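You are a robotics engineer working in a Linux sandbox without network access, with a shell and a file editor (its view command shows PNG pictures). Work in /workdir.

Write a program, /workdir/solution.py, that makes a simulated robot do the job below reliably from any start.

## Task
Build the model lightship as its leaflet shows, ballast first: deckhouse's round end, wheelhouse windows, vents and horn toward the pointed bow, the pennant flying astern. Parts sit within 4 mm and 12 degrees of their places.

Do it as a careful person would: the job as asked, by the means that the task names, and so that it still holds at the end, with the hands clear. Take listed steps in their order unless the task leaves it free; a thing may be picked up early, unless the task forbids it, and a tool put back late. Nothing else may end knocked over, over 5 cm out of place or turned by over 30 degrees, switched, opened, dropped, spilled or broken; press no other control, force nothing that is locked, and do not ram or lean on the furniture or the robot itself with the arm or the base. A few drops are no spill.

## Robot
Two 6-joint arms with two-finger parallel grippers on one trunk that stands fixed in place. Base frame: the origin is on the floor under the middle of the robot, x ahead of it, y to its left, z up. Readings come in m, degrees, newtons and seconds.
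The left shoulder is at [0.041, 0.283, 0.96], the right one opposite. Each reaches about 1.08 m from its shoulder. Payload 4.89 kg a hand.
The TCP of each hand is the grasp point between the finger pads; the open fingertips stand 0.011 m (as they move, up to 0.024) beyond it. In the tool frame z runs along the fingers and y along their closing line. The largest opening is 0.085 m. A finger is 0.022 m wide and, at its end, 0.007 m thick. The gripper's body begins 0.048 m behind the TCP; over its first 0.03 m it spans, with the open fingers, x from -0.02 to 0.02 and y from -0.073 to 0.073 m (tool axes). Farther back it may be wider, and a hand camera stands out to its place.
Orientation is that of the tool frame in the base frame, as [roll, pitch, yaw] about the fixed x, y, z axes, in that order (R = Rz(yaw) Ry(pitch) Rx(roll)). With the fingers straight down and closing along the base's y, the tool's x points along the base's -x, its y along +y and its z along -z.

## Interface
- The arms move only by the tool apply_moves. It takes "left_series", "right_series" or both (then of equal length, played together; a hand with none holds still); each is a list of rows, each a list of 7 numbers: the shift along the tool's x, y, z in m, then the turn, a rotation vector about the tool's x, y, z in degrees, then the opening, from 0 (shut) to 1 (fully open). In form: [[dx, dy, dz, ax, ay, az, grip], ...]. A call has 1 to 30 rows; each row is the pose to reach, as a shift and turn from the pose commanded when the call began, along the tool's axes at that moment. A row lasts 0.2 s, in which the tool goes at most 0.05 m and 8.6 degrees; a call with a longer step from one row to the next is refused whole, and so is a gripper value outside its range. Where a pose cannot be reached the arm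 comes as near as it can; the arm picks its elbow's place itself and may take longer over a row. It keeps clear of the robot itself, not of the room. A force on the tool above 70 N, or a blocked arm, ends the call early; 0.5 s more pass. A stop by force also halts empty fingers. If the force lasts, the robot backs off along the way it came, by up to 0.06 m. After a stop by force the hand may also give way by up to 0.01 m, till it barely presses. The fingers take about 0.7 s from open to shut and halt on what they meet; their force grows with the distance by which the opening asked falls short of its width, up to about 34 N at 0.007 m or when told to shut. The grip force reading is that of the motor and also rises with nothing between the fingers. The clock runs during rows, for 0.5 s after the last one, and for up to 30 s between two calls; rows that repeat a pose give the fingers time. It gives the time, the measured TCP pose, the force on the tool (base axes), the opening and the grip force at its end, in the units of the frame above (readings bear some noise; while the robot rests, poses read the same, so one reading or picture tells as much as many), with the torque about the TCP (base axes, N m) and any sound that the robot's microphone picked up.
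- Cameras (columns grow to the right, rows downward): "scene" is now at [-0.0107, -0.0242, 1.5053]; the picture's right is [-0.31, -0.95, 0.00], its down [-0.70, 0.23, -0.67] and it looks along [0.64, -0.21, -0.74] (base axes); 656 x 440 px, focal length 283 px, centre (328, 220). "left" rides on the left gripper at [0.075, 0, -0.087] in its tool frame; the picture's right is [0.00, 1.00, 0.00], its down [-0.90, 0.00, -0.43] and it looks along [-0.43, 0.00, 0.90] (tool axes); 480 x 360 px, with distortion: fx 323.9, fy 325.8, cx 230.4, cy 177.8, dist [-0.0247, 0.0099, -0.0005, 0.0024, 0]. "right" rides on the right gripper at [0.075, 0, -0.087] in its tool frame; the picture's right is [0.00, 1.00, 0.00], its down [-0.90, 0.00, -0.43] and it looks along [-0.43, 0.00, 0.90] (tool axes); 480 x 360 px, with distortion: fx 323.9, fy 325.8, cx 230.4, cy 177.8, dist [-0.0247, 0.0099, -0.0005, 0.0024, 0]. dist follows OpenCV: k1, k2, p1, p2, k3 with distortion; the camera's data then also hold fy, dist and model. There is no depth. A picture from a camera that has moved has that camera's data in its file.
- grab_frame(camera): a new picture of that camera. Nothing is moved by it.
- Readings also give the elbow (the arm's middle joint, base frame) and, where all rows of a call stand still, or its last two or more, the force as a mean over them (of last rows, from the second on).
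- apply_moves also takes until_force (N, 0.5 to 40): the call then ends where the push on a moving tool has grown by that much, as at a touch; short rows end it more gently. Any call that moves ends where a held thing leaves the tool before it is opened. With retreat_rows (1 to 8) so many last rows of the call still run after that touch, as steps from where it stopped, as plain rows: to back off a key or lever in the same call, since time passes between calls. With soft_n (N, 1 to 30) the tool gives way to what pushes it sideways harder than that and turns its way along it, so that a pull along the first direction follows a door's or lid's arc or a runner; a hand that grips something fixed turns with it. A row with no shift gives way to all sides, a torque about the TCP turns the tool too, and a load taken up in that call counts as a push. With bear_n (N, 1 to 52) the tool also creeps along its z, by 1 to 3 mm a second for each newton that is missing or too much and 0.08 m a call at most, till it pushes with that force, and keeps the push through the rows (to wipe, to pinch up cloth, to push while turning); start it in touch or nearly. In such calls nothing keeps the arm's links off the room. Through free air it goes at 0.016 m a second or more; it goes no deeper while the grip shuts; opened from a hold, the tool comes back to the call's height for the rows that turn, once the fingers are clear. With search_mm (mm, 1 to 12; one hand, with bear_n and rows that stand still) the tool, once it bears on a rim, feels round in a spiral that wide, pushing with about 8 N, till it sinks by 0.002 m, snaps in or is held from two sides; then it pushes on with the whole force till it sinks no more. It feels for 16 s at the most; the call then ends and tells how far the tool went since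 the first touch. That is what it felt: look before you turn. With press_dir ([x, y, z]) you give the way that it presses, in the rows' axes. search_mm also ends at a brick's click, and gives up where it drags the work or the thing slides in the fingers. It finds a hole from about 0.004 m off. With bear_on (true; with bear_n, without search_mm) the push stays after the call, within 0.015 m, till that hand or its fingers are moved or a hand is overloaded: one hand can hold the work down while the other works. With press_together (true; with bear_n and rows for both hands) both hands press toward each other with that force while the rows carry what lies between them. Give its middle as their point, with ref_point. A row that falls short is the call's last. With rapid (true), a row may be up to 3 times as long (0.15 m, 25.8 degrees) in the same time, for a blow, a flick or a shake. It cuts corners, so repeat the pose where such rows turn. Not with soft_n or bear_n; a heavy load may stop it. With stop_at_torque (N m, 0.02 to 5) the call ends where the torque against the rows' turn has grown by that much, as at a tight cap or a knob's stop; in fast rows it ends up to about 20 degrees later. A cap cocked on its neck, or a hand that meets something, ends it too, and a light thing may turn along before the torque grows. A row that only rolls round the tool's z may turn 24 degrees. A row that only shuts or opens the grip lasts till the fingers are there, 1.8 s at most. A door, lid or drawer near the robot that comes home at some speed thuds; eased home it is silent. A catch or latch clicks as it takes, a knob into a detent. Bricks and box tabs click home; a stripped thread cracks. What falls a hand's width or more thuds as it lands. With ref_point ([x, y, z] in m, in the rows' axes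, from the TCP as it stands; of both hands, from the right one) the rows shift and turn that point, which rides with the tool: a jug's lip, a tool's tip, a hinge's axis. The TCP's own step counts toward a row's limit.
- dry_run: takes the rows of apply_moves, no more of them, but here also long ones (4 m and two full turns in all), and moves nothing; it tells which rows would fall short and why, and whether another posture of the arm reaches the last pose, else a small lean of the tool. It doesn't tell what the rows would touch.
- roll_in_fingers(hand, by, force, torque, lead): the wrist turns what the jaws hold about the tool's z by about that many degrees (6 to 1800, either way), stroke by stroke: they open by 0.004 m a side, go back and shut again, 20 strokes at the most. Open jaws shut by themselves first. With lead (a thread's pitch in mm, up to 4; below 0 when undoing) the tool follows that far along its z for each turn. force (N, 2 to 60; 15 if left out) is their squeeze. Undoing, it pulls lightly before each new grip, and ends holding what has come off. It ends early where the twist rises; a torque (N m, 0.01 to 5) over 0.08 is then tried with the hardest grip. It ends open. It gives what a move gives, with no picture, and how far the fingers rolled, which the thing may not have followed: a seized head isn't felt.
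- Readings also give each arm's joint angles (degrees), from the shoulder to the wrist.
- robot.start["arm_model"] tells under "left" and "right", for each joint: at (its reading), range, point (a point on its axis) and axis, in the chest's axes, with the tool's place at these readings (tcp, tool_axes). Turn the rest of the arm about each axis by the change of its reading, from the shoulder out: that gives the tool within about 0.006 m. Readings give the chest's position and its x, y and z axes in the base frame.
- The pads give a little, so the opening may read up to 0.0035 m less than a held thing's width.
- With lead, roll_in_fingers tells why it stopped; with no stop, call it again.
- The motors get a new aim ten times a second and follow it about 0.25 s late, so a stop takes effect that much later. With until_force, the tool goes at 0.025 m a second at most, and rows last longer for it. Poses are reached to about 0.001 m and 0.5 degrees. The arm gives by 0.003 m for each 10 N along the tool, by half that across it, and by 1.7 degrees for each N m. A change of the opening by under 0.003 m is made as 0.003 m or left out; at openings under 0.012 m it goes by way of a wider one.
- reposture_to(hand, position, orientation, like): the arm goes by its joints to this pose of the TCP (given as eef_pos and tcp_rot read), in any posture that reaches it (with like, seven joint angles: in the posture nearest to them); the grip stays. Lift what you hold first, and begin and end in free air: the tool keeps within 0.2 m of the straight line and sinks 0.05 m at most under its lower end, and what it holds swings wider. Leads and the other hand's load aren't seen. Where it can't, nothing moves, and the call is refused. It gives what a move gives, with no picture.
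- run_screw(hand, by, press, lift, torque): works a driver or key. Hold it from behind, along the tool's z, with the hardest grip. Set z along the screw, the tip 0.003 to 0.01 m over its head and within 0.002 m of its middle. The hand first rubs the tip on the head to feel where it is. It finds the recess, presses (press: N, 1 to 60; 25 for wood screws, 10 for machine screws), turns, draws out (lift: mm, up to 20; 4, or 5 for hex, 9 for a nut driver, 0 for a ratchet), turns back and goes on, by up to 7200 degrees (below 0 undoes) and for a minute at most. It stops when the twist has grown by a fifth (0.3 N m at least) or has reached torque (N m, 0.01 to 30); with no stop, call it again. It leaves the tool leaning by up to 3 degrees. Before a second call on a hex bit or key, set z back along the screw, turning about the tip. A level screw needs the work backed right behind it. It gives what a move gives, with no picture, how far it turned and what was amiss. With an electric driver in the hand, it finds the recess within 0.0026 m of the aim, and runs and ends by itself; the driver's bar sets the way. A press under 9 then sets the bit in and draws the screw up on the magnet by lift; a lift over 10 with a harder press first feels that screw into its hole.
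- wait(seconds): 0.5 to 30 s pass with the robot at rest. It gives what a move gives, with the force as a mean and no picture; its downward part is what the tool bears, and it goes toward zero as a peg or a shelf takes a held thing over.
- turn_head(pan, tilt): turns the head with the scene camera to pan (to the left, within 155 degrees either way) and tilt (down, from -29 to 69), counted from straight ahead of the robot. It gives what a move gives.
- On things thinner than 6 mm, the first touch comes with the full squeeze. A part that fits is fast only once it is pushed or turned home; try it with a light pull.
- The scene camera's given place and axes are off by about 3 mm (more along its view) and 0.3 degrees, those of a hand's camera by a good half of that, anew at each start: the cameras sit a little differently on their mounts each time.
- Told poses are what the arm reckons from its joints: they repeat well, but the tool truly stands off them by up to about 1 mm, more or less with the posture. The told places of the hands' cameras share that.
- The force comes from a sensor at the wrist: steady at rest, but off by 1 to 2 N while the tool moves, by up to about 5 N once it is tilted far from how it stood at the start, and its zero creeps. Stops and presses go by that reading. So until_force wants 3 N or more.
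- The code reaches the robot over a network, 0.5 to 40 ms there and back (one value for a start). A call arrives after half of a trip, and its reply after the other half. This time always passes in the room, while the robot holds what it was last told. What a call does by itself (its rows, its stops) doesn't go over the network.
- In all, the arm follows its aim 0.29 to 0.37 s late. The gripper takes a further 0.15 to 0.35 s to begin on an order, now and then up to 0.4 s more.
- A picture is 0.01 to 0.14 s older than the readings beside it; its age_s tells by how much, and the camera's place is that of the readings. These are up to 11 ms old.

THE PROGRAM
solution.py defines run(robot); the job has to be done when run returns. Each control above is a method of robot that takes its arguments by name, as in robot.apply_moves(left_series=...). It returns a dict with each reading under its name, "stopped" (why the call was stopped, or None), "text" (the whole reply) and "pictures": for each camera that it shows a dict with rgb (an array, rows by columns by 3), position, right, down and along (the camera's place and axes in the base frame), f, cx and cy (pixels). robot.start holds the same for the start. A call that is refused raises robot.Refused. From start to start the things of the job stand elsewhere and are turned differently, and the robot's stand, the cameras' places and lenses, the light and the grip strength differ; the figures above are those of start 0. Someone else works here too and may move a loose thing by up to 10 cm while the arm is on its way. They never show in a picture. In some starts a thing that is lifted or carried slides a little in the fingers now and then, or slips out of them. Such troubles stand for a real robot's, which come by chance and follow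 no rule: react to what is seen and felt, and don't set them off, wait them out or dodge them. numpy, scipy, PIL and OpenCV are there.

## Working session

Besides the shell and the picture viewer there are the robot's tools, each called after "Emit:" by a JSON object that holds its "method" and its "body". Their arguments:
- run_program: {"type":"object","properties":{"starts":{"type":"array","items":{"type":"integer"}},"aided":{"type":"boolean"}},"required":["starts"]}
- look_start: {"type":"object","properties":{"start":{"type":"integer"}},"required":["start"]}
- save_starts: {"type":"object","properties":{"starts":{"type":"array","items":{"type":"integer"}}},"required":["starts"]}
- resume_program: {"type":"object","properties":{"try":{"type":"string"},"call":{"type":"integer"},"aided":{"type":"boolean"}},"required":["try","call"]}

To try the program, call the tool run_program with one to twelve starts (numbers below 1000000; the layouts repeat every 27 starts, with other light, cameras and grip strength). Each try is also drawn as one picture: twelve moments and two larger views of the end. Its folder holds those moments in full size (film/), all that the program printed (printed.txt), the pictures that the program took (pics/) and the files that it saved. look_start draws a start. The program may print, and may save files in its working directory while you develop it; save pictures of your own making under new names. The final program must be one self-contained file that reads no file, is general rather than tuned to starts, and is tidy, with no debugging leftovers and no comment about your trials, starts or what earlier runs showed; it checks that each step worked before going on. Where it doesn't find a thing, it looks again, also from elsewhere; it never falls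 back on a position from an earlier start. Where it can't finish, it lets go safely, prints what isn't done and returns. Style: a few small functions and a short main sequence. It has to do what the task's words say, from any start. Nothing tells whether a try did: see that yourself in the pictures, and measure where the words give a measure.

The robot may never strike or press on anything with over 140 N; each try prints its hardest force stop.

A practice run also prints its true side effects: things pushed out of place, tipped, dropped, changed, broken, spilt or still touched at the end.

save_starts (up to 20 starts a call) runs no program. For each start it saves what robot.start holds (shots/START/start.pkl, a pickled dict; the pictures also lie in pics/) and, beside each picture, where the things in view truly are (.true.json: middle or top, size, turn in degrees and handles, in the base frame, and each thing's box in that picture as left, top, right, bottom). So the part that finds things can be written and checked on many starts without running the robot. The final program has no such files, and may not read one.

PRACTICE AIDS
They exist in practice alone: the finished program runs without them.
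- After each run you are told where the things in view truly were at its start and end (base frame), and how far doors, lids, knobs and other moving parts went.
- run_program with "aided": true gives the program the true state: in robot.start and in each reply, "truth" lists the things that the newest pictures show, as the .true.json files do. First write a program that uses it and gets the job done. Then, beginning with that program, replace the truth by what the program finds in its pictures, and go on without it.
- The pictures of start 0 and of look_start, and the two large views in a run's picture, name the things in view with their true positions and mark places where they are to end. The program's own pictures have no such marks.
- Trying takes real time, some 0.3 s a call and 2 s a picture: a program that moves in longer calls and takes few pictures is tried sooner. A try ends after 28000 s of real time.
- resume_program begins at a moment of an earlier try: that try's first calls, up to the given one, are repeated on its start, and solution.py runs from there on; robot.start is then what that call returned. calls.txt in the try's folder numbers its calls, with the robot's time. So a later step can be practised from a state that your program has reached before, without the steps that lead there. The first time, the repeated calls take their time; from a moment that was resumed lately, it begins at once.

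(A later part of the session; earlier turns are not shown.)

```bash
cd /workdir; cat src/g_kinematics.py src/h_hand.py src/i_plan.py
```

```text
# ---------------------------------------------------------------- arms

SHOULDER = np.array([0.06, 0.42, 0.96])
UPPER_ARM, FOREARM, WRIST_ASIDE, WRIST_LINK, HAND = 0.425, 0.392, 0.134, 0.1, 0.242
JOINT_RANGE = np.array([[-70, -30, 14, 25, 28, -172], [80, 100, 148, 215, 152, 172]])
MAX_OPENING = 0.085
DOWN = turn('y', 180)


def solve_joints(sign, pose):
    """Joint angles for a tool pose, elbow up; sign is 1 for the left arm, -1 for the right."""
    x, y, z = pose[:3, :3].T
    wrist = pose[:3, 3] - HAND * z - SHOULDER * (1, sign, 1)
    aside = np.arcsin(min(1, WRIST_ASIDE / np.hypot(*wrist[:2])))
    pan = np.arctan2(wrist[1], wrist[0]) + sign * aside
    out, across = np.array([[np.cos(pan), np.sin(pan), 0], [-np.sin(pan), np.cos(pan), 0]])
    link = unit(np.cross(z, across))
    ahead, above = (wrist - WRIST_LINK * link) @ out, wrist[2] - WRIST_LINK * link[2]
    bend = (ahead ** 2 + above ** 2 - UPPER_ARM ** 2 - FOREARM ** 2) / (2 * UPPER_ARM * FOREARM)
    elbow = np.arccos(np.clip(bend, -1, 1))
    lift = np.arctan2(ahead, above) - np.arctan2(FOREARM * np.sin(elbow), UPPER_ARM + FOREARM * bend)
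    pitch = lift + elbow + np.arctan2(link[2], link @ out)
    swing = np.arccos(np.clip(-sign * z @ across, -1, 1))
    return np.degrees([-sign * pan, lift, elbow, pitch, swing, sign * np.arctan2(-y @ link, -x @ link)])


def arm_chain(sign, joints):
    """The tool pose, and points along the arm from the elbow to the wrist."""
    pan, lift, elbow, pitch, swing, roll = np.radians(joints)
    out = np.array([np.cos(pan), -sign * np.sin(pan), 0])
    up = np.array([0, 0, 1.0])
    across = np.cross(up, out)
    upper, fore, link = (np.sin(a) * out + np.cos(a) * up
                         for a in (lift, lift + elbow, lift + elbow - pitch + np.pi / 2))
    first = SHOULDER * (1, sign, 1) + UPPER_ARM * upper
    second = first + FOREARM * fore
    third = second - sign * WRIST_ASIDE * across
    wrist = third + WRIST_LINK * link
    z = np.sin(swing) * np.cross(across, link) - sign * np.cos(swing) * across
    x = -np.cos(roll) * link + sign * np.sin(roll) * np.cross(z, link)
    pose = shift(*(wrist + HAND * z))
    pose[:3, :3] = np.column_stack([x, np.cross(z, x), z])
    return pose, np.vstack([np.linspace(first, second, 5), third, wrist, wrist + 0.06 * z])


def in_range(joints):
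    return bool(np.all((JOINT_RANGE[0] <= joints) & (joints <= JOINT_RANGE[1])))


# ---------------------------------------------------------------- room for the hand

PLAY = 3 * MM       # between each open finger and a part
BACK_OFF = 0.06     # the straight way to and from a grasp
HOVER = 0.02        # of a part over its seat, and over the ground when it is lifted
LEEWAY = 4 * MM     # of a part over the ground when it is laid down, should the fingers touch first
HAND_EYE = np.array([0.075, 0, -0.087])


def fingertip(width):
    """How far the fingertips stand beyond the TCP at that opening."""
    return np.sqrt((57.1 * MM) ** 2 - (width / 2 - 4.9 * MM) ** 2) - 31.5 * MM


@cache
def hand_boxes(width, play=0.0):
    """Low and high corners of boxes around one half (y > 0) of the hand, its finger first."""
    inner, outer, tip = width / 2 / MM, (width / 2 + play) / MM, fingertip(width) / MM
    return MM * np.array([
        [(-11, inner, tip - 60), (11, outer + 7, tip)], [(-8, inner, tip - 60), (8, outer + 14.5, tip - 7)],
        [(-19.5, inner, -60), (19.5, outer + 18, tip - 37)], [(-14, inner, -60), (14, outer + 32, tip - 40)],
        [(-14, inner, -60), (14, outer / 2 + 50, tip - 50)], [(-22, 0, -150), (22, 64 + outer / 4, -47)],
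        [(-40, 0, -150), (40, 40, -72)], [(-58, 0, -150), (97, 24, -76)]])


@cache
def hand_corners(width, play=0.0):
    corners = np.array([corner for ends in hand_boxes(width, play) for corner in product(*ends.T)])
    return np.vstack([corners, corners * (1, -1, 1)])


@cache
def finger_shape(width):
    return Shape([box('black', *(ends * (1, side, 1) / MM).T) for ends in hand_boxes(width)[:4] for side in (1, -1)], 20)


def gap_to_boxes(points, boxes, most):
    """The least distance of points in the tool's frame from the hand's boxes."""
    points = np.column_stack([points[:, 0], np.abs(points[:, 1]), points[:, 2]])
    points = points[np.all((points > boxes.min((0, 1)) - most) & (points < boxes.max((0, 1)) + most), 1)]
    return length(np.maximum(np.maximum(boxes[:, :1] - points, points - boxes[:, 1:]), 0)).min(initial=most)


class Obstacles:
    """Things to keep clear of. Gaps are told up to the most that is asked for."""

    def __init__(self, things):
        self.things = [(shape, inverse(pose)) for shape, pose in things]
        self.skin = np.vstack([moved(pose, shape.skin) for shape, pose in things])

    def gaps(self, points, most):
        gaps = np.full(len(points), most, float)
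        for shape, into in self.things:
            local = moved(into, points)
            near = np.all((local > shape.low - most) & (local < shape.high + most), 1)
            if near.any():
                gaps[near] = np.minimum(gaps[near], shape.distance(local[near]))
        return gaps

    def gap(self, points, most):
        return self.gaps(points, most).min()

    def hand_gap(self, tool, width, play, most):
        most = gap_to_boxes(moved(inverse(tool), self.skin), hand_boxes(width, play), most)
        return self.gap(moved(tool, hand_corners(width, play)), most) if most > 0 else 0

    def arm_gap(self, sign, joints, most):
        return self.gap(arm_chain(sign, joints)[1], most + 0.055) - 0.055


# ---------------------------------------------------------------- choosing a grasp

@dataclass
class Grasp:
    """The tool's pose and the pinched point in a part's frame, and the part's width there.

    rough: whether the part may turn as the fingers shut, so that it can only be laid down.
    """
    pose: np.ndarray
    centre: np.ndarray
    width: float
    cost: float
    rough: bool = False


@dataclass
class Plan:
    """One arm's way to take a part from source to goal."""
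    sign: int
    grasp: Grasp
    source: np.ndarray
    goal: np.ndarray
    cost: float


@cache
def grasps(kind):
    """The ways to hold a part without touching it but with the pads."""
    shape, found = kind.shape, []
    foot = shape.corners[shape.corners[:, 2] < shape.low[2] + 0.1 * MM] + 5 * MM * UP
    for rank, (centre, axis, width) in enumerate(kind.grips):
        centre, width = np.array(centre) * MM, width * MM
        spins = range(0, 180, 15) if axis == 'r' and kind.symmetry else [90 * (axis == 'x')]
        for spin, lean, flip in product(spins, range(0, 360, 15), (0, 180)):
            way = shift(*centre) @ turn('xz', (90 * (axis == 'z'), spin)) @ turn('zy', (flip, lean))
            for (depth, shallow), aside in product(((13, 0), (8, 0.6), (5, 2), (3, 5)), (0, -4, 4, -7, 7)):
                pose = way @ shift(aside * MM, 0, depth * MM - fingertip(width))
                if gap_to_boxes(moved(inverse(pose), shape.skin), hand_boxes(width + 2 * MM, PLAY), MM) > 0:
                    eye = moved(pose, HAND_EYE)
                    blind = kind.rolls and np.all(shape.cast(eye, unit(foot - eye))[0] < length(foot - eye) - 3 * MM)
                    found.append(Grasp(pose, centre, width, 0.8 * min(rank, 3) + shallow + 0.04 * aside ** 2 + 5 * blind))
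    return found


def rough_grasps(part):
    """Grasps from above across a part just as it lies; the best have their two contacts opposite."""
    shape, found = part.kind.shape, []
    ground = moved(part.pose, shape.corners)[:, 2].min()
    for yaw, aside, (lean, rise) in product(range(0, 360, 10), np.arange(-shape.radius, shape.radius, 4 * MM),
                                            ((0, 1.2), (0, 8), (-20, 5), (20, 5), (-40, 8.3), (40, 8.3))):
        tips = shift(*part.centre[:2], ground + rise * MM) @ turn('z', yaw) @ shift(aside) @ turn('y', 180 + lean)
        points = moved(inverse(tips) @ part.pose, shape.edge)
        points = points[(np.abs(points[:, 0]) < 11 * MM) & (points[:, 2] < -MM)]
        low, high = points[:, 1].min(initial=1), points[:, 1].max(initial=-1)
        one, other = (points[(np.abs(points[:, 1] - side) < 0.4 * MM) & (np.abs(points[:, 0]) < 8 * MM)
                             & (points[:, 2] < -3.5 * MM)] for side in (low, high))
        if len(one) and len(other) and 3 * MM < high - low < MAX_OPENING - 2 * PLAY:
            way, width, pinch = inverse(part.pose) @ tips, round(high - low, 3), (one.mean(0) + other.mean(0)) / 2
            skew = length((one[:, None] - other)[..., ::2]).min() / width
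            cost = 10 * skew + 100 * (width + length(moved(way, pinch) - shape.centre_of_mass))
            found.append(Grasp(way @ shift(0, pinch[1], -fingertip(width)), moved(way, pinch), width, cost, rough=True))
    return found


def distrust(kind, failed):
    """Makes a grasp that has failed, and those like it, less welcome."""
    for grasp in grasps(kind):
        if grasp.width == failed.width and angle(grasp.pose[:3, 2], failed.pose[:3, 2]) < 20:
            grasp.cost *= 1.3
    failed.cost += 0.5


def look_alikes(kind, pose):
    """The poses in which the part looks as it does in this one."""
    return np.array([pose @ turn('z', a) for a in range(0, 360, 360 // kind.symmetry if kind.symmetry else 15)])


def awkwardness(tools):
    """A cost for tool poses: of leaning, of rolling the fingers, and of having the camera underneath."""
    lean, roll = angle(tools[..., :3, 2], -UP), np.abs(tools[..., 2, 1])
    cost = (lean / 35) ** 2 + 6 * roll ** 2 + 0.6 * np.maximum(-tools[..., 2, 0], 0)
    return np.where((lean < 80) & (roll < 0.8), cost, np.inf)


def levelled(tool, width):
    """The tool with its fingers level, if they nearly are; shutting then sets the part straight."""
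    slope = np.cross(UP, tool[:3, 1]) * tool[2, 1] * (abs(tool[2, 1]) < 0.3)
    return nudged(tool, np.append(np.zeros(3), slope), moved(tool, (fingertip(width) - 4 * MM) * UP))


def tool_way(kind, tool):
    """The tool at a part, raised with it, and backed off from it."""
    return [tool, shift(z=kind.depth * MM + HOVER) @ tool, tool @ shift(z=-BACK_OFF)]


class Surroundings:
    """What is around a part. The fingers may all but touch the ground, but want room from the rest."""

    def __init__(self, things):
        self.ground, self.rest = Obstacles(things[:2]), Obstacles(things[2:])

    def trouble(self, sign, way, width):
        """A cost for working along this way of the tool: of stretching, of twisting and of little room."""
        joints = np.array([solve_joints(sign, pose) for pose in way])
        margin, gap = np.minimum(joints - JOINT_RANGE[0], JOINT_RANGE[1] - joints).min(), 5 * MM
        if margin < 2 or (rise := self.ground.hand_gap(way[0], width, PLAY, 3 * MM)) < 0.3 * MM:
            return np.inf
        for pose in [*way, *(between(way[0], end, 0.5) for end in way[1:])]:
            gap = self.rest.hand_gap(pose, width, PLAY, gap)
            if gap < 1.2 * MM:
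                return np.inf
        if min(things.arm_gap(sign, joints[0], 0.02) for things in (self.ground, self.rest)) < 0.01:
            return np.inf
        return 3 / margin + (joints[0, 5] / 200) ** 2 + 0.25 * ((5 - gap / MM) ** 2 + (3 - rise / MM) ** 2)


class Station:
    """A pose where a part is to be taken or left, and what each grasp costs there."""

    def __init__(self, kind, pose, around, options=None):
        self.kind, self.poses, self.around, self.known = kind, look_alikes(kind, pose), around, {}
        self.grasps = options or grasps(kind)
        self.tools = self.poses @ np.array([grasp.pose for grasp in self.grasps])[:, None]
        self.awkward = awkwardness(self.tools)

    @cached_property
    def arrival(self):
        """The station as a place to leave the part, which may be a little higher if it is to lie."""
        return self if upright(self.poses[0]) else Station(self.kind, shift(z=LEEWAY) @ self.poses[0], self.around)

    def cost(self, sign, index):
        """The cost of that grasp for that arm, and the look-alike pose that suits it best."""
        if (sign, index) not in self.known:
            best, pose, awkward, width = np.inf, None, self.awkward[index], self.grasps[index].width
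            for k in awkward.argsort():
                if awkward[k] < min(best, awkward.min() + 5):
                    way = tool_way(self.kind, levelled(self.tools[index, k], width))
                    cost = awkward[k] + self.around.trouble(sign, way, width)
                    best, pose = (cost, self.poses[k]) if cost < best else (best, pose)
            self.known[sign, index] = best, pose
        return self.known[sign, index]


def plan_move(source, goal, limit):
    """The best plan from one station to another that costs less than the limit, or None."""
    options, best = source.grasps, None
    least = np.array([grasp.cost for grasp in options]) + source.awkward.min(1) + goal.awkward.min(1)
    for index, sign in product(least.argsort(), (1, -1)):
        if least[index] > limit - 0.3:
            break
        cost, start = source.cost(sign, index)
        if cost + options[index].cost + goal.awkward[index].min() < limit:
            more, end = goal.cost(sign, index)
            if cost + more + options[index].cost < limit:
                limit = cost + more + options[index].cost
                best = Plan(sign, options[index], start, end, limit)
    return best


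def free_spots(bench, around):
    """Roomy places on the mat, near both arms."""
    points = moved(bench.board, grid(np.arange(-380, 381, 10), np.arange(-175, 100, 10), [15]) * MM)
    room = around.rest.gaps(points, 0.06)
    reach = np.max([length((points - SHOULDER * (1, sign, 1))[:, :2]) for sign in (1, -1)], 0)
    merit = room - 0.3 * np.maximum(reach - 0.83, 0) - (room < 0.03)
    for _ in range(3):
        spot = points[merit.argmax()]
        merit[length(points - spot) < 0.1] = -np.inf
        yield spot - 15 * MM * UP


def halts_in_racks(bench, part, around):
    """The free sockets in which a part can be left to take it anew."""
    kind, others = part.kind, Obstacles(bench.things(part)[3:])
    return [Station(kind, pose, around) for pose in bench.rack_seats(kind)
            if others.gap(moved(pose, kind.shape.skin), 0.01) > 4 * MM]


def halts_on_mat(kind, rests, spots, around):
    """The poses in which a part can be left at these spots to take it anew."""
    poses = [standing(kind.shape, turn('z', yaw) @ rest, spot)
             for spot, rest, yaw in product(spots, rests, range(0, 360, 45))]
    return [Station(kind, pose, around) for pose in poses
            if around.rest.gap(moved(pose, kind.shape.skin), 0.01) > 4 * MM]


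def plan_stop(source, goal, halts, limit):
    """The first of two moves to the goal that each cost less than the limit, or None."""
    best = None
    for halt in halts:
        first = plan_move(source, halt.arrival, limit)
        second = first and plan_move(goal, halt, min(limit, 15))
        if second:
            best, limit = first, max(first.cost, second.cost) - 1
    return best


def plan_detour(source, goal, halts):
    """The first move of the shortest chain of moves to the goal, or None. It is built from the goal back."""
    ends = {goal: 0}
    for _ in range(3):
        onward = {}
        for halt, (end, rest) in product(halts, ends.items()):
            if plan := plan_move(end, halt, min(14, onward.get(halt, np.inf) - rest)):
                onward[halt] = plan.cost + rest
        firsts = {plan.cost + onward[halt]: plan for halt in onward if (plan := plan_move(source, halt.arrival, 22))}
        if firsts:
            return firsts[min(firsts)]
        ends = {halt.arrival: onward[halt] for halt in sorted(onward, key=onward.get)[:24]}
        halts = [halt for halt in halts if halt not in onward]
    return None


def plan_rough_move(part, halts, around):
    """A move that just lays a part down where it has room, or None."""
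    options = rough_grasps(part)
    source = Station(part.kind, part.pose, around, options)
    plans = [plan_move(source, Station(part.kind, halt.arrival.poses[0], around, options), 30)
             for halt in halts if upright(part.pose) or not upright(halt.poses[0])]
    return min(filter(None, plans), key=lambda plan: plan.cost, default=None)


def plan_step(bench, part):
    """The next move for a part, and whether that seats it. It may take a stop on the way, each less gladly."""
    kind, around, impatience = part.kind, Surroundings(bench.things(part)), 2 * part.stops
    sunk = -around.ground.gap(moved(part.pose, kind.shape.corners), 0)
    part.pose = shift(z=sunk) @ part.pose
    source, goal = Station(kind, part.pose, around), Station(kind, bench.goal(part), around)
    direct = plan_move(source, goal, 14 + impatience)
    if direct and direct.cost < 8 + impatience:
        return direct, True
    spots = list(free_spots(bench, around))
    rests = ([] if kind in (HORN, MAST) else [np.eye(4)]) + ([] if upright(part.pose) else [tipped(part.pose[2, :3])])
    halts = halts_in_racks(bench, part, around) + halts_on_mat(kind, rests, spots, around)
    plan = plan_stop(source, goal, halts, direct.cost - 2 - impatience if direct else 20) or direct
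    if plan:
        return plan, plan is direct
    halts += halts_on_mat(kind, [rest for rest in kind.rests[1:] if rest[2, 2] > -0.3], spots[:2], around)
    return plan_detour(source, goal, halts) or plan_rough_move(part, halts, around), False
```

```bash
cd /workdir; cat src/j_arm.py
```

```text
# ---------------------------------------------------------------- moving an arm

class Mishap(Exception):
    """A step didn't go as it should."""


def pad(material, faces, side):
    corner = [(6.13 + 4.8 * np.cos(a), 6.77 + 4.8 * np.sin(a)) for a in np.radians([0, 30, 60, 90])]
    return material, np.array([(sign * x, side * y, z) for x, z in corner + [(10.93, -25.75)]
                               for sign in (1, -1) for y in faces])


OPEN_PADS = Shape([pad(material, faces, side) for side in (1, -1)
                   for material, faces in (('black', (42.54, 44.06)), ('other', (44.06, 49.13)))])


def camera_correction(picture, tool):
    """How a hand's camera sits off its told place, from where the open fingers show in its picture."""
    view = View(picture)
    fits = [fit(OPEN_PADS, tool @ shift(x * MM, 0, z * MM), [view], (4, 4, 4, 0.2, 0.2, 0.2), spreads=(2, 1, 0.4))
            for x, z in product((-1.5, 1.5), (-2, 2))]
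    return inverse(view.pose) @ tool @ inverse(max(fits, key=lambda result: result[1])[0]) @ view.pose


def paced(curve, speed=1.0):
    """Poses along a curve (a function of 0 to 1), a row apart, easing in and out."""
    shares = np.linspace(0, 1, 25)
    poses = np.array([curve(share) for share in shares])
    steps = inverse(poses[:-1]) @ poses[1:]
    effort = np.cumsum([0, *np.maximum(length(steps[:, :3, 3]) / 0.044, length(rotation_vector(steps)) / 0.13)]) / speed
    count = np.arange(1, int(effort[-1] + 3.6))
    rates = np.minimum(1, 0.4 * np.minimum(count, count[::-1]))
    return [curve(share) for share in np.interp(np.cumsum(rates) / rates.sum() * effort[-1], effort, shares)]


def straight(a, b, speed=1.0):
    return paced(lambda share: between(a, b, share), speed) if np.abs(a - b).max() > 1e-6 else []


# How a load may have moved in the fingers: mm along and degrees about the tool's axes,
# and by how much better its edges must fit for that to be believed.
SLIDES = [((0, 0, 0, 0, 0, 0), 0), ((-2.5, 0, 0, 0, 0, 0), 0.03), ((2.5, 0, 0, 0, 0, 0), 0.05),
          ((0, 0, 2.5, 0, 0, 0), 0.04), ((0, 0, 5, 0, 0, 0), 0.04), ((0, 0, 8, 0, 0, 0), 0.05),
          *(((0, 0, 0, *(way * degrees)), 0.05) for degrees in np.diag([6, 7, 9]) for way in (1, -1))]


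@dataclass
class Load:
    """What a hand holds: its pose in the tool's frame, and where it was taken."""
    part: Part
    pose: np.ndarray
    grasp: Grasp
    source: np.ndarray

    @property
    def kind(self):
        return self.part.kind

    def fitted(self, slide, views):
        """The fit after such a slide. One camera can hardly tell distances, so it gets little slack."""
        pinch, roll = moved(self.pose, self.grasp.centre), 2 if self.kind.rolls else 0.7
        slack = (0.2, 0.3, 1, roll, 0.6, 0.7) if slide[2] else (0.5, 0.3, 0.15, roll, 0.6, 0.7)
        start = nudged(self.pose, MM_AND_DEGREES * slide, pinch)
        return fit(self.kind.shape, start, views, slack, spreads=(1, 0.6, 0.3), frame=shift(*pinch))

    def measure(self, views):
        """Measures how the part sits in the fingers."""
        for _ in range(3):
            fits = [self.fitted(slide, views) for slide, _ in SLIDES]
            best = np.argmax([edges - doubt for (_, edges), (_, doubt) in zip(fits, SLIDES)])
            if fits[best][1] < 0.45:
                raise Mishap('it is askew in the fingers')
            self.pose = fits[best][0]
            if best == 0:
                break


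class Arm:
    """One arm with its camera."""

    def __init__(self, robot, side):
        self.robot, self.side, self.sign = robot, side, 1 if side == 'left' else -1
        self.opening, self.load, self.mat_colour = MAX_OPENING, None, np.array([105.0, 105.0, 85.0])
        self.read(robot.start)
        picture = robot.start['pictures'][side]
        self.correction = camera_correction(picture, self.pose)
        self.mount = inverse(self.pose) @ camera_pose(picture) @ self.correction
        self.parking = shift(0.35, 0.55 * self.sign, 1.1) @ DOWN

    def read(self, reply):
        self.pose = shift(*reply[f'{self.side}_eef_pos']) @ turn('xyz', reply[f'{self.side}_tcp_rot'])
        self.width, self.stopped = reply[f'{self.side}_grip_width'], reply.get('stopped')

    def settle(self):
        self.read(self.robot.wait(seconds=0.5))

    def view(self):
        self.settle()
        picture = self.robot.grab_frame(camera=self.side)['pictures'][self.side]
        return View(picture, self.correction, [(finger_shape(round(self.width, 3)), self.pose)])

    def sight(self, view, bench):
        sight = Sight(view, bench.fixtures(), self.mat_colour)
        self.mat_colour = sight.mat_colour
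        return sight

    def follow(self, poses, **options):
        """Goes through the poses, a row each, until something stops it."""
        for first in range(0, len(poses), 20):
            steps = inverse(self.pose) @ np.array(poses[first:first + 20])
            rows = np.column_stack([steps[:, :3, 3], np.degrees(rotation_vector(steps)),
                                    np.full(len(steps), self.opening / MAX_OPENING)])
            self.read(self.robot.apply_moves(**{f'{self.side}_series': rows.tolist()}, **options))
            if self.stopped:
                return

    def go(self, poses, **options):
        """Goes through the poses, where nothing should stop it."""
        self.follow(poses, **options)
        if poses and (self.stopped or length(self.pose[:3, 3] - poses[-1][:3, 3]) > 8 * MM):
            raise Mishap(f'the {self.side} arm stopped short: {self.stopped}')

    def slide(self, pose, speed=0.6, **options):
        self.go(straight(self.pose, pose, speed), **options)

    def grip(self, opening):
        self.opening = min(opening, MAX_OPENING)
        self.follow([self.pose])

    def reaches(self, pose):
        return in_range(solve_joints(self.sign, pose))

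    def outline(self, pose):
        """Points on the hand and on its load."""
        points = [hand_corners(round(max(self.width, self.opening), 3))]
        return moved(pose, np.vstack(points + ([moved(self.load.pose, self.load.kind.shape.skin)] if self.load else [])))

    def gap(self, pose, obstacles, opening=0.0):
        most = obstacles.hand_gap(pose, round(max(self.width, self.opening, opening), 3), 0.0, 0.02)
        most = obstacles.gap(self.outline(pose), most) if self.load else most
        return obstacles.arm_gap(self.sign, solve_joints(self.sign, pose), most)

    def holds(self):
        return self.load is not None and self.width > max(MM, self.load.grasp.width - 5 * MM)

    def raised(self, pose, height):
        """The pose with all of the hand above a height."""
        return shift(z=max(0, height - self.outline(pose)[:, 2].min())) @ pose

    def drawn_in(self, pose):
        """The pose, nearer to the shoulder if the reach demands it."""
        inward = unit((SHOULDER * (1, self.sign, 1) - pose[:3, 3]) * (1, 1, 0))
        return next(filter(self.reaches, (shift(*(inward * step)) @ pose for step in np.arange(0, 0.3, 0.02))), pose)

    def route(self, goal, obstacles, height):
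        """How much room a way over that height lacks, its way up, and its way on to the goal."""
        ends = [self.drawn_in(self.raised(pose, height)) for pose in (self.pose, goal)]
        first, last = (solve_joints(self.sign, pose) for pose in ends)
        over = paced(lambda share: self.raised(arm_chain(self.sign, first + share * (last - first))[0], height))
        lack = 0.015 - min(self.gap(pose, obstacles) for pose in over)
        for low, high in zip((self.pose, goal), ends):
            gaps = [self.gap(between(low, high, share), obstacles) for share in np.linspace(0, 1, 8)]
            lack = max(lack, min(gaps[0], 0.008) - MM - min(gaps))
        return lack, straight(self.pose, ends[0]), over + straight(ends[1], goal)

    def travel(self, goal, obstacles, opening=None):
        """Goes to the goal over everything on the table. The fingers move only once the hand is up."""
        before, after = self.opening, self.opening if opening is None else min(opening, MAX_OPENING)
        self.opening, routes = after, []
        for height in MAT_HEIGHT + np.array([0.09, 0.13, 0.17, 0.21, 0.25, 0.32]):
            routes.append(self.route(goal, obstacles, height))
            if routes[-1][0] <= 0:
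                break
        _, up, onward = min(routes, key=lambda route: route[0])
        if after > before:
            self.opening = before
            self.go(up)
            self.opening, up = after, []
        self.go(up + onward)

    def viewpoints(self, target, distance, things, obstacles, size=0.012):
        """Tool poses from which the camera sees the target, each with a cost; the cheapest first."""
        around, joints, found = target + size * grid((-1, 0, 1), (-1, 0, 1), [0]), solve_joints(self.sign, self.pose), []
        for heading_, elevation in product(range(0, 360, 30), (85, 72, 60, 48)):
            for further in (0, 0.04, 0.08):
                camera = shift(*target) @ turn('xz', (-90 - elevation, heading_)) @ turn('z', 180) @ shift(z=-distance - further)
                tool = camera @ inverse(self.mount)
                if self.reaches(tool) and self.outline(tool)[:, 2].min() > MAT_HEIGHT + 0.09 and self.gap(tool, obstacles, MAX_OPENING) > 0.018:
                    eye = camera[:3, 3]
                    hidden = np.mean(cast(eye, unit(around - eye), things)[0] < length(around - eye))
                    way = np.abs(solve_joints(self.sign, tool) - joints).max()
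                    found.append((6 * hidden + way / 100 + 10 * further + abs(elevation - 68) / 60, tool))
                    break
        return sorted(found, key=lambda viewpoint: viewpoint[0])
```

```bash
cd /workdir; cat src/k_job.py; cat dev/debug.py; cat build.sh
```

```text
# ---------------------------------------------------------------- the job

# Where to feel for a seat whose rim a load has met, in steps ahead and aside.
PROBES = [(0, 0), (0, 0), (1, 0), (-1, 0), (0, 1), (0, -1), (0, 0), (2, 0), (-2, 0), (1, 1), (-1, -1), (1, -1), (-1, 1)]
PROBE_STEP = 1.7 * MM


class Stuck(Exception):
    """The job can't go on."""


class Builder:
    """Looks for the parts, takes them and seats them, with one arm at a time."""

    def __init__(self, robot):
        self.robot, self.bench = robot, Bench()
        self.arms = {arm.sign: arm for arm in (Arm(robot, 'left'), Arm(robot, 'right'))}
        self.arm = self.arms[1]

    def obstacles(self, *left_out):
        return Obstacles(self.bench.things(*left_out))

    def park(self, arm):
        if length(arm.pose[:3, 3] - arm.parking[:3, 3]) > 0.02:
            if self.bench.board is None:
                arm.go(straight(arm.pose, arm.parking))
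            else:
                arm.travel(arm.parking, self.obstacles(), MAX_OPENING)

    def use(self, sign):
        """Makes way for one arm by parking the other."""
        self.park(self.arms[-sign])
        self.arm = self.arms[sign]
        return self.arm

    def arm_for(self, point):
        """The arm on whose side a point lies; near the middle, the one that is at work."""
        return self.use(self.arm.sign if abs(point[1]) < 0.08 else 1 if point[1] > 0 else -1)

    # ---- looking

    def look(self, target, distance, count, *left_out):
        """Views of a point, from as many different directions."""
        arm, obstacles, views = self.arm_for(target), self.obstacles(), []
        for _ in range(count):
            options = [(cost + sum(max(0, 42 - angle(moved(tool, arm.mount[:3, 3]) - target, view.eye - target)) / 8
                                   for view in views), tool)
                       for cost, tool in arm.viewpoints(target, distance, self.bench.things(*left_out), obstacles)]
            if options:
                arm.travel(min(options, key=lambda option: option[0])[1], obstacles, MAX_OPENING)
                views.append(arm.view())
        return views

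    def locate_board(self):
        """Finds the board with the head's camera; in doubt, anew with the arms out of its way."""
        found = [find_board(View(self.robot.start['pictures']['scene']))] if self.bench.board is None else []
        for pan in (0, -15, 15):
            if all(edges < 0.65 for _, edges in found):
                self.stand_clear()
                self.robot.turn_head(pan=pan, tilt=45)
                found.append(find_board(View(self.robot.grab_frame(camera='scene')['pictures']['scene'])))
        board, edges = max(found, key=lambda result: result[1])
        if edges < 0.5:
            raise Mishap('the hull is not to be seen')
        self.bench.move_board(board)

    def survey(self, closely=False):
        """Looks over the whole board with the hands' cameras."""
        bench, views = self.bench, []
        columns, rows = (8, (-0.19, -0.06, 0.1)) if closely else (6, (-0.15, 0.07))
        for column, x in enumerate(np.linspace(-0.39, 0.39, columns)):
            for y in rows[::(-1) ** column]:
                spot = moved(bench.board, np.array([x, y, 0.02]))
                views += [(view, self.arm) for view in self.look(spot, 0.24 if closely else 0.32, 1)]
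        if bench.measure_board([view for view, _ in views], (15, 15, 15, 0.2, 0.2, 1), (8, 4, 2, 1, 0.5)) < 0.55:
            self.locate_board()
            raise Mishap('the board is not where it was thought to be')
        bench.update([arm.sight(view, bench) for view, arm in views])

    def study(self, target, distance, *left_out):
        """Two views of a point, in which the board is measured anew."""
        views = self.look(target, distance, 2, *left_out)
        if not views:
            raise Mishap('there is no place to look at it from')
        self.bench.measure_board(views, (1, 1, 1, 0.05, 0.05, 0.1), (2, 1, 0.5))
        return views

    def inspect(self, part, target, distance):
        """Looks for a part around a point."""
        views = self.study(target, distance, part)
        sights = [self.arm.sight(view, self.bench) for view in views]
        self.bench.update(sights, part)
        return sights

    def find(self, part):
        """Gets a close look at the part, searching ever wider if it is lost; returns those sights."""
        if part.offered:
            views = self.study(moved(self.bench.goal(part), part.kind.shape.middle), 0.2, part)
            self.measure_host(part.host, views)
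            part.offered = self.bench.check_seat(part, views)
            if part.offered:
                return [self.arm.sight(view, self.bench) for view in views]
        searches = [self.survey, lambda: self.survey(closely=True)]
        if part.pose is not None or part.last_seen is not None:
            searches.insert(0, lambda: self.inspect(part, part.last_seen, 0.33))
        for _ in range(9):
            if part.pose is not None:
                centre = part.centre
                sights = self.inspect(part, centre, 0.19 + 0.6 * part.kind.shape.radius)
                if part.pose is not None and length(part.centre - centre) < 0.05:
                    return sights
            elif searches:
                searches.pop(0)()
        raise Stuck(f'the {part.kind.name} is not to be found')

    # ---- taking

    def take(self, part, plan, sights):
        """Goes over the part, checks that it is still there, grasps it and lifts it."""
        arm, shape, grasp = self.use(plan.sign), part.kind.shape, plan.grasp
        _, _, backed_off = tool_way(part.kind, levelled(plan.source @ grasp.pose, grasp.width))
        arm.travel(backed_off, self.obstacles(), grasp.width + 2 * PLAY)
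        last = arm.sight(arm.view(), self.bench)
        views = [sight.view for sight in self.bench.sights_of(part, sights)] + 2 * [last.view]
        others = self.bench.things(part)[2:]
        last.expect(self.bench.placed(part))
        check = match(shape, plan.source, [last], others, (2, 2, 1, 2, 2, 4))
        if max(check.quality, check.edges) < 0.65 or length(moved(check.pose, shape.middle) - part.centre) > 3 * MM:
            raise Mishap('it has moved')
        pose, _ = fit(shape, check.pose, views, (2, 2, 2, 3, 3, 4), others, (1, 0.5, 0.3))
        tool, lifted, _ = tool_way(part.kind, levelled(pose @ grasp.pose, grasp.width))
        arm.slide(tool @ shift(z=-0.03))
        arm.go(straight(arm.pose, tool, 0.12) + [tool], until_force=10)
        off = moved(inverse(arm.pose), tool[:3, 3])
        arm.grip(0)
        if grasp.rough:
            grasp.width = arm.width
        if not max(MM, grasp.width - 4 * MM) < arm.width < grasp.width + 3 * MM:
            distrust(part.kind, grasp)
            raise Mishap(f'the fingers shut to {arm.width / MM:.0f} mm, not on it')
        part.last_seen, part.pose, part.held = part.centre, None, True
        arm.load = Load(part, shift(off[0], 0, off[2]) @ inverse(grasp.pose), grasp, tool @ inverse(grasp.pose))
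        arm.slide(lifted, 0.3)

    # ---- placing

    def view_load(self):
        """A view of the load and of what lies beyond it, with the tool's pose."""
        view = self.arm.view()
        if not self.arm.holds():
            raise Mishap('it has slipped out')
        return view, self.arm.pose

    def measure_host(self, host, views):
        """Measures anew the part or board that is to take the load; returns how far it was off."""
        if host is None:
            before = self.bench.board
            self.bench.measure_board(views, (2, 2, 0.7, 0.1, 0.1, 0.3), (2, 1, 0.5, 0.3))
            return self.bench.board @ inverse(before)
        before = host.pose
        pose, edges = fit(host.kind.shape, before, views, (1.5, 1.5, 0.4, 0.5, 0.5, 1), self.bench.things(host)[2:])
        if edges < 0.45:
            raise Mishap(f'the {host.kind.name} is not where it was')
        host.pose = pose
        return pose @ inverse(before)

    def aim(self, goal, host):
        """Hovers over the goal and measures both the load and its seat; returns the true goal."""
        arm, load, obstacles = self.arm, self.arm.load, self.obstacles()
        _, hover, _ = tool_way(load.kind, goal @ inverse(load.pose))
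        back = unit(hover[:3, 0] * (-1, -1, 0))
        asides = [shift(*(0.035 * way + 0.01 * UP)) @ hover for way in (back, np.cross(back, UP), np.cross(UP, back), -back)]
        views = []
        for tool in [pose for pose in asides if arm.reaches(pose) and arm.gap(pose, obstacles) > 0.008][:1] + [hover]:
            if views:
                arm.slide(tool)
            else:
                arm.travel(tool, obstacles)
            views.append(self.view_load())
        load.measure([view.within(tool) for view, tool in views + views[-1:]])
        for view, tool in views:
            view.fingers.append((load.kind.shape, tool @ load.pose))
        return self.measure_host(host, [view for view, _ in views]) @ goal

    def lower(self, goal):
        """Lowers the load toward its goal until it bears; returns by how much it stays above it.

        If it has entered, or a chamfer pushes it aside, a firmer push follows that lead.
        """
        arm, depth = self.arm, self.arm.load.kind.depth * MM
        tool = goal @ inverse(arm.load.pose)
        above, below = shift(z=depth + 6 * MM) @ tool, shift(z=-6 * MM) @ tool
        if not arm.reaches(tool) or arm.gap(above, self.obstacles()) < 0.5 * MM:
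            raise Mishap('it sits in the fingers so that it cannot be placed')
        arm.go(straight(arm.pose, above, 0.4) + 2 * [above])
        arm.follow(straight(arm.pose, below, 0.05), until_force=7)
        *aside, left = (arm.pose - tool)[:3, 3]
        if left > 2 * MM and (left < depth - MM or length(aside) > 0.5 * MM):
            guided = shift(*aside) @ arm.pose
            arm.follow([guided] + straight(guided, shift(z=-left - 6 * MM) @ guided, 0.05), until_force=14)
        return arm.pose[2, 3] - tool[2, 3]

    def insert(self, goal):
        """Lowers the load into its seat; where it meets the rim, feels for the seat around there."""
        arm, load, highest = self.arm, self.arm.load, 0
        ahead = unit(arm.pose[:3, 0] * (1, 1, 0))
        for forth, aside in PROBES:
            left = self.lower(shift(*(PROBE_STEP * (forth * ahead + aside * np.cross(UP, ahead)))) @ goal)
            highest = max(highest, left)
            if left < max(3.5 * MM, highest - 0.75 * load.kind.depth * MM):
                return
            arm.slide(shift(z=load.kind.depth * MM + HOVER - left) @ arm.pose, 0.3)
            view, tool = self.view_load()
            load.measure(2 * [view.within(tool)])
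        distrust(load.kind, load.grasp)
        raise Mishap('it does not go into its seat')

    def let_go(self):
        arm, load = self.arm, self.arm.load
        load.part.pose, load.part.held, arm.load = arm.pose @ load.pose, False, None
        arm.grip(load.grasp.width + 2 * PLAY)
        arm.slide(arm.pose @ shift(z=-BACK_OFF), 0.4)

    def lay_down(self, pose):
        """Leaves the load where that takes no precision."""
        arm = self.arm
        arm.travel(tool_way(arm.load.kind, pose @ inverse(arm.load.pose))[1], self.obstacles())
        self.lower(pose)
        self.let_go()

    def stand(self, pose, host=None):
        """Leaves the load upright, in a socket or on the mat."""
        self.insert(self.aim(pose, host))
        self.let_go()

    def recover(self):
        """Frees the hand after a mishap. A load goes back to where it was taken, or else straight down."""
        arm = self.arm
        arm.settle()
        if arm.holds():
            with suppress(Mishap, self.robot.Refused):
                arm.slide(shift(z=0.02) @ arm.pose, 0.3)
                self.lay_down(arm.load.source)
        if arm.holds():
            arm.follow(straight(arm.pose, shift(z=MAT_HEIGHT - arm.pose[2, 3]) @ arm.pose, 0.1), until_force=4)
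        if arm.load:
            part, arm.load = arm.load.part, None
            part.last_seen, part.held = arm.pose[:3, 3] * (1, 1, 0) + MAT_HEIGHT * UP, False
        arm.grip(max(arm.opening, arm.width + 2 * PLAY))
        arm.follow(straight(arm.pose, shift(z=0.04) @ arm.pose, 0.4))

    # ---- steps

    def advance(self, part):
        """Finds the part and moves it once: to its place, or to where it can be taken better."""
        sights = self.find(part)
        if self.bench.judge(part):
            return
        plan, final = plan_step(self.bench, part)
        if plan is None:
            raise Mishap('there is no way to grasp it')
        self.take(part, plan, sights)
        if final:
            part.offered = True
            self.stand(plan.goal, part.host)
            if self.bench.check_seat(part, [self.arm.view()]):
                self.bench.judge(part)
        else:
            put_down = self.stand if upright(plan.goal) and not plan.grasp.rough else self.lay_down
            put_down(plan.goal)
            part.stops += 1

    def seat(self, part):
        for _ in range(5):
            self.advance(part)
            if part.seated:
                return
        raise Mishap('it is still not in its place')

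    def review(self):
        """Looks over the model, and notes any part that is no longer where it was left."""
        bench = self.bench
        for x in (-0.15, 0, 0.15):
            views = self.study(moved(bench.board, np.array([x, 0, 0.13])), 0.26, *bench.parts)
            for part in bench.parts:
                if part.kind is not BALLAST and abs(moved(inverse(bench.board), part.centre)[0] - x) < 0.075:
                    pose, edges = fit(part.kind.shape, part.pose, views, (1, 1, 1, 2, 2, 2), bench.things(part)[2:])
                    part.seated = edges > 0.45 and length((pose - part.pose)[:3, 3]) < 4 * MM

    def stand_clear(self):
        for arm in self.arms.values():
            self.park(arm)

    def attempt(self, name, step, *arguments):
        """Does a step, freeing the hand and beginning it anew after each mishap."""
        for _ in range(10):
            try:
                return step(*arguments)
            except (Mishap, self.robot.Refused) as mishap:
                print(f'{name}: {mishap}')
                with suppress(Mishap, self.robot.Refused):
                    self.recover()
        raise Stuck(f'too many mishaps with the {name}')

    def build(self):
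        for part in self.bench.parts:
            if not part.seated:
                self.bench.prefer_forward(part)
                self.attempt(part.kind.name, self.seat, part)


def run(robot):
    builder = Builder(robot)
    try:
        builder.attempt('board', builder.locate_board)
        builder.attempt('survey', builder.survey)
        builder.build()
        builder.attempt('review', builder.review)
        builder.build()
    except Stuck as reason:
        print(f'Giving up: {reason}.')
    with suppress(Stuck):
        builder.attempt('parking', builder.stand_clear)
    left = [part.kind.name for part in builder.bench.parts if not part.seated]
    print(f'Not in place: {", ".join(left)}.' if left else 'The lightship is built.')


# ======== debugging wrappers
import time as _time, pickle as _pickle
_T0=_time.time(); _STATE={'clock':0,'calls':0}
np.set_printoptions(precision=1,suppress=True,linewidth=200)
_print=print
def _log(*a):
    with open('log.txt','a') as f: _print(f"[{_STATE['calls']} {_STATE['clock']:.0f} {_time.time()-_T0:.0f} v{len(_REC)-1}]",*a,file=f)
def print(*a): _log('PRINT',*a); _print(*a)
def _d(a,b,frame=None):
    D=inverse(a)@b; return f"{D[:3,3]*1000}mm {np.degrees(rotation_vector(D))}d"
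class _Robot:
    def __init__(s,r): s.r=r; s.start=r.start; s.Refused=r.Refused
    def __getattr__(s,n):
        def call(**k):
            out=getattr(s.r,n)(**k); _STATE['calls']+=1; _STATE['clock']=out.get('clock',_STATE['clock']); _STATE['last']=out
            if 'truth' in out: _STATE['truth']=out['truth']
            if n=='apply_moves' and out['stopped'] and not ('as was asked' in out['stopped'] and k.get('until_force')==7):
                side='left' if 'left_series' in k else 'right'
                _log('   stop:',out['stopped'],out[side+'_force'],'|',out['text'].split('\n')[0][:330] if 'bear_n' in k else '')
            return out
        return call
def _wrap(cls,name,after=None,before=None):
    old=getattr(cls,name)
    def new(self,*a,**k):
        pre=before(self,*a,**k) if before else None
        out=old(self,*a,**k)
        if after: after(self,out,pre,*a,**k)
        return out
    setattr(cls,name,new)
def _search(s,m,pre,part,*a):
    if m or _time.time()-pre>3: _log('   search',part.kind.name,m and f'q{m.quality:.2f} c{m.colours:.1f} e{m.edges:.2f} at {moved(inverse(s.board)@m.pose,part.kind.shape.middle)*1000} tilt {angle(m.pose[:3,2],UP):.0f}')
_wrap(Bench,'search',_search,lambda *a:_time.time())
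_wrap(Bench,'measure_board',lambda s,e,pre,*a:_log(f'   board e{e:.2f}',_d(pre,s.board)),lambda s,*a:s.board)
_wrap(Bench,'update',lambda s,o,pre,*a:any(p.pose is None for p in s.loose()) and _log('   lost:',[p.kind.name for p in s.loose() if p.pose is None]))
_plan_step=plan_step
def plan_step(bench,part):
    t=_time.time(); pl,fin=_plan_step(bench,part)
    if pl: _log(f"PLAN {part.kind.name} {'LR'[pl.sign<0]} cost {pl.cost:.1f} (grasp {pl.grasp.cost:.1f} w{pl.grasp.width*1000:.0f}{' ROUGH'*pl.grasp.rough}) lean {angle((pl.source@pl.grasp.pose)[:3,2],-UP):.0f},{angle((pl.goal@pl.grasp.pose)[:3,2],-UP):.0f} tilt {angle(part.pose[:3,2],UP):.0f} from {moved(inverse(bench.board),part.centre)*1000}",'' if fin else f'STOP at {moved(inverse(bench.board),pl.goal[:3,3])*1000} tilt {angle(pl.goal[:3,2],UP):.0f}',f'{_time.time()-t:.0f}s')
    else: _pickle.dump((bench.board,[(p.pose,p.seated) for p in bench.parts],bench.parts.index(part)),open(f"noplan{_STATE['calls']}.pkl",'wb'))
    return pl,fin
_match=match
def match(shape,pose,sights,others,slack,*a):
    m=_match(shape,pose,sights,others,slack,*a)
    if slack==(2,2,1,2,2,4): _log(f'   pregrasp q{m.quality:.2f} e{m.edges:.2f}',_d(pose,m.pose))
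    return m
_wrap(Builder,'take',lambda s,o,pre,part,plan,si:_STATE.update(nominal=s.arm.load.pose) or _log(f'   taken w{s.arm.width*1000:.1f}'))
def _lm(s,o,pre,v):
    sh=s.kind.shape; _log('   load mid',(moved(s.pose,sh.middle)-moved(pre,sh.middle))*1000,'rot',np.degrees(rotation_vector(s.pose@inverse(pre))),f"e{_STATE['e'][-len(SLIDES)]:.2f}/{max(_STATE['e'][1-len(SLIDES):]):.2f}")
_wrap(Load,'measure',_lm,lambda s,v:s.pose)
_fit=fit
def fit(*a,**k):
    p,e=_fit(*a,**k); _STATE['e']=_STATE.get('e',[])[-20:]+[e]; return p,e
_wrap(Builder,'measure_host',lambda s,o,pre,h,v:h and _log(f"   host e{_STATE['e'][-1]:.2f}",_d(pre,h.pose)),lambda s,h,v:h and h.pose)
_wrap(Builder,'lower',lambda s,o,pre,goal:_log('   lower' if abs(o)<.0035 else '   MISS',_d(goal,s.arm.pose@s.arm.load.pose)))
_wrap(Bench,'judge',lambda s,o,pre,part:part.offered and _log('   seated' if o else '   NOT SEATED',part.kind.name,_d(s.goal(part),pre),f"e{_STATE['e'][-2]:.2f}/{_STATE['e'][-1]:.2f}"),lambda s,part:part.pose)
_wrap(Bench,'check_seat',lambda s,o,pre,part,v:o or _log('   CHECK FAILED',len(v),f"e{_STATE['e'][-1]:.2f}"))
_go=Arm.go
def _go2(s,poses,**k):
    a=s.pose
    try: _go(s,poses,**k)
    except Mishap:
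        if not s.stopped: _log('   SHORT',len(poses),'asked',_d(a,poses[-1]),'off',_d(poses[-1],s.pose),_STATE['last']['text'][:900].replace('\n',' | '))
        raise
Arm.go=_go2
def _route(s,o,pre,goal,ob,h):
    _STATE['lack']=min(_STATE['lack'],o[0]) if h>MAT_HEIGHT+.1 else o[0]
    if h>MAT_HEIGHT+.3 and _STATE['lack']>0: _log(f"   LACK {_STATE['lack']*1000:.1f}")
_wrap(Arm,'route',_route)
_wrap(Builder,'review',lambda s,o,pre:_log('   REVIEW',[p.kind.name for p in s.bench.parts if not p.seated],np.array(_STATE['e'][-14:]).round(2).tolist()))
_REC=[]
def _builder(s,o,pre,*a): _STATE['b']=s
_wrap(Builder,'__init__',_builder)
def _view(s,v,pre):
    import sys
    b=_STATE['b'].bench; f=sys._getframe(2); names=[]
    while f and len(names)<4: names.append(f.f_code.co_name); f=f.f_back
    _REC.append(dict(call=_STATE['calls'],side=s.side,tool=s.pose,width=s.width,corr=s.correction,tag=[n for n in names if n!='new'],board=b.board,parts=[(p.pose,p.seated,p.held) for p in b.parts],load=s.load and s.load.pose,truth=_STATE.get('truth'),nominal=_STATE.get('nominal')))
    _pickle.dump(_REC,open('rec.pkl','wb'))
_wrap(Arm,'view',_view)
def _rec(s):
    _STATE['n']=_STATE.get('n',0)+1; _log('MISHAP')
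    if _STATE['n']>_MAX: raise SystemError('too many mishaps')
_wrap(Builder,'recover',None,_rec)
_MAX=14
_run=run
def run(robot):
    try: _run(_Robot(robot))
    except SystemError as e: print(e)
#!/bin/bash
# ./build.sh [debug] [drop]
cd /workdir; cat src/*.py > solution.py; for x in "$@"; do cat dev/$x.py >> solution.py; done; python3 -c "import solution" && echo built
```

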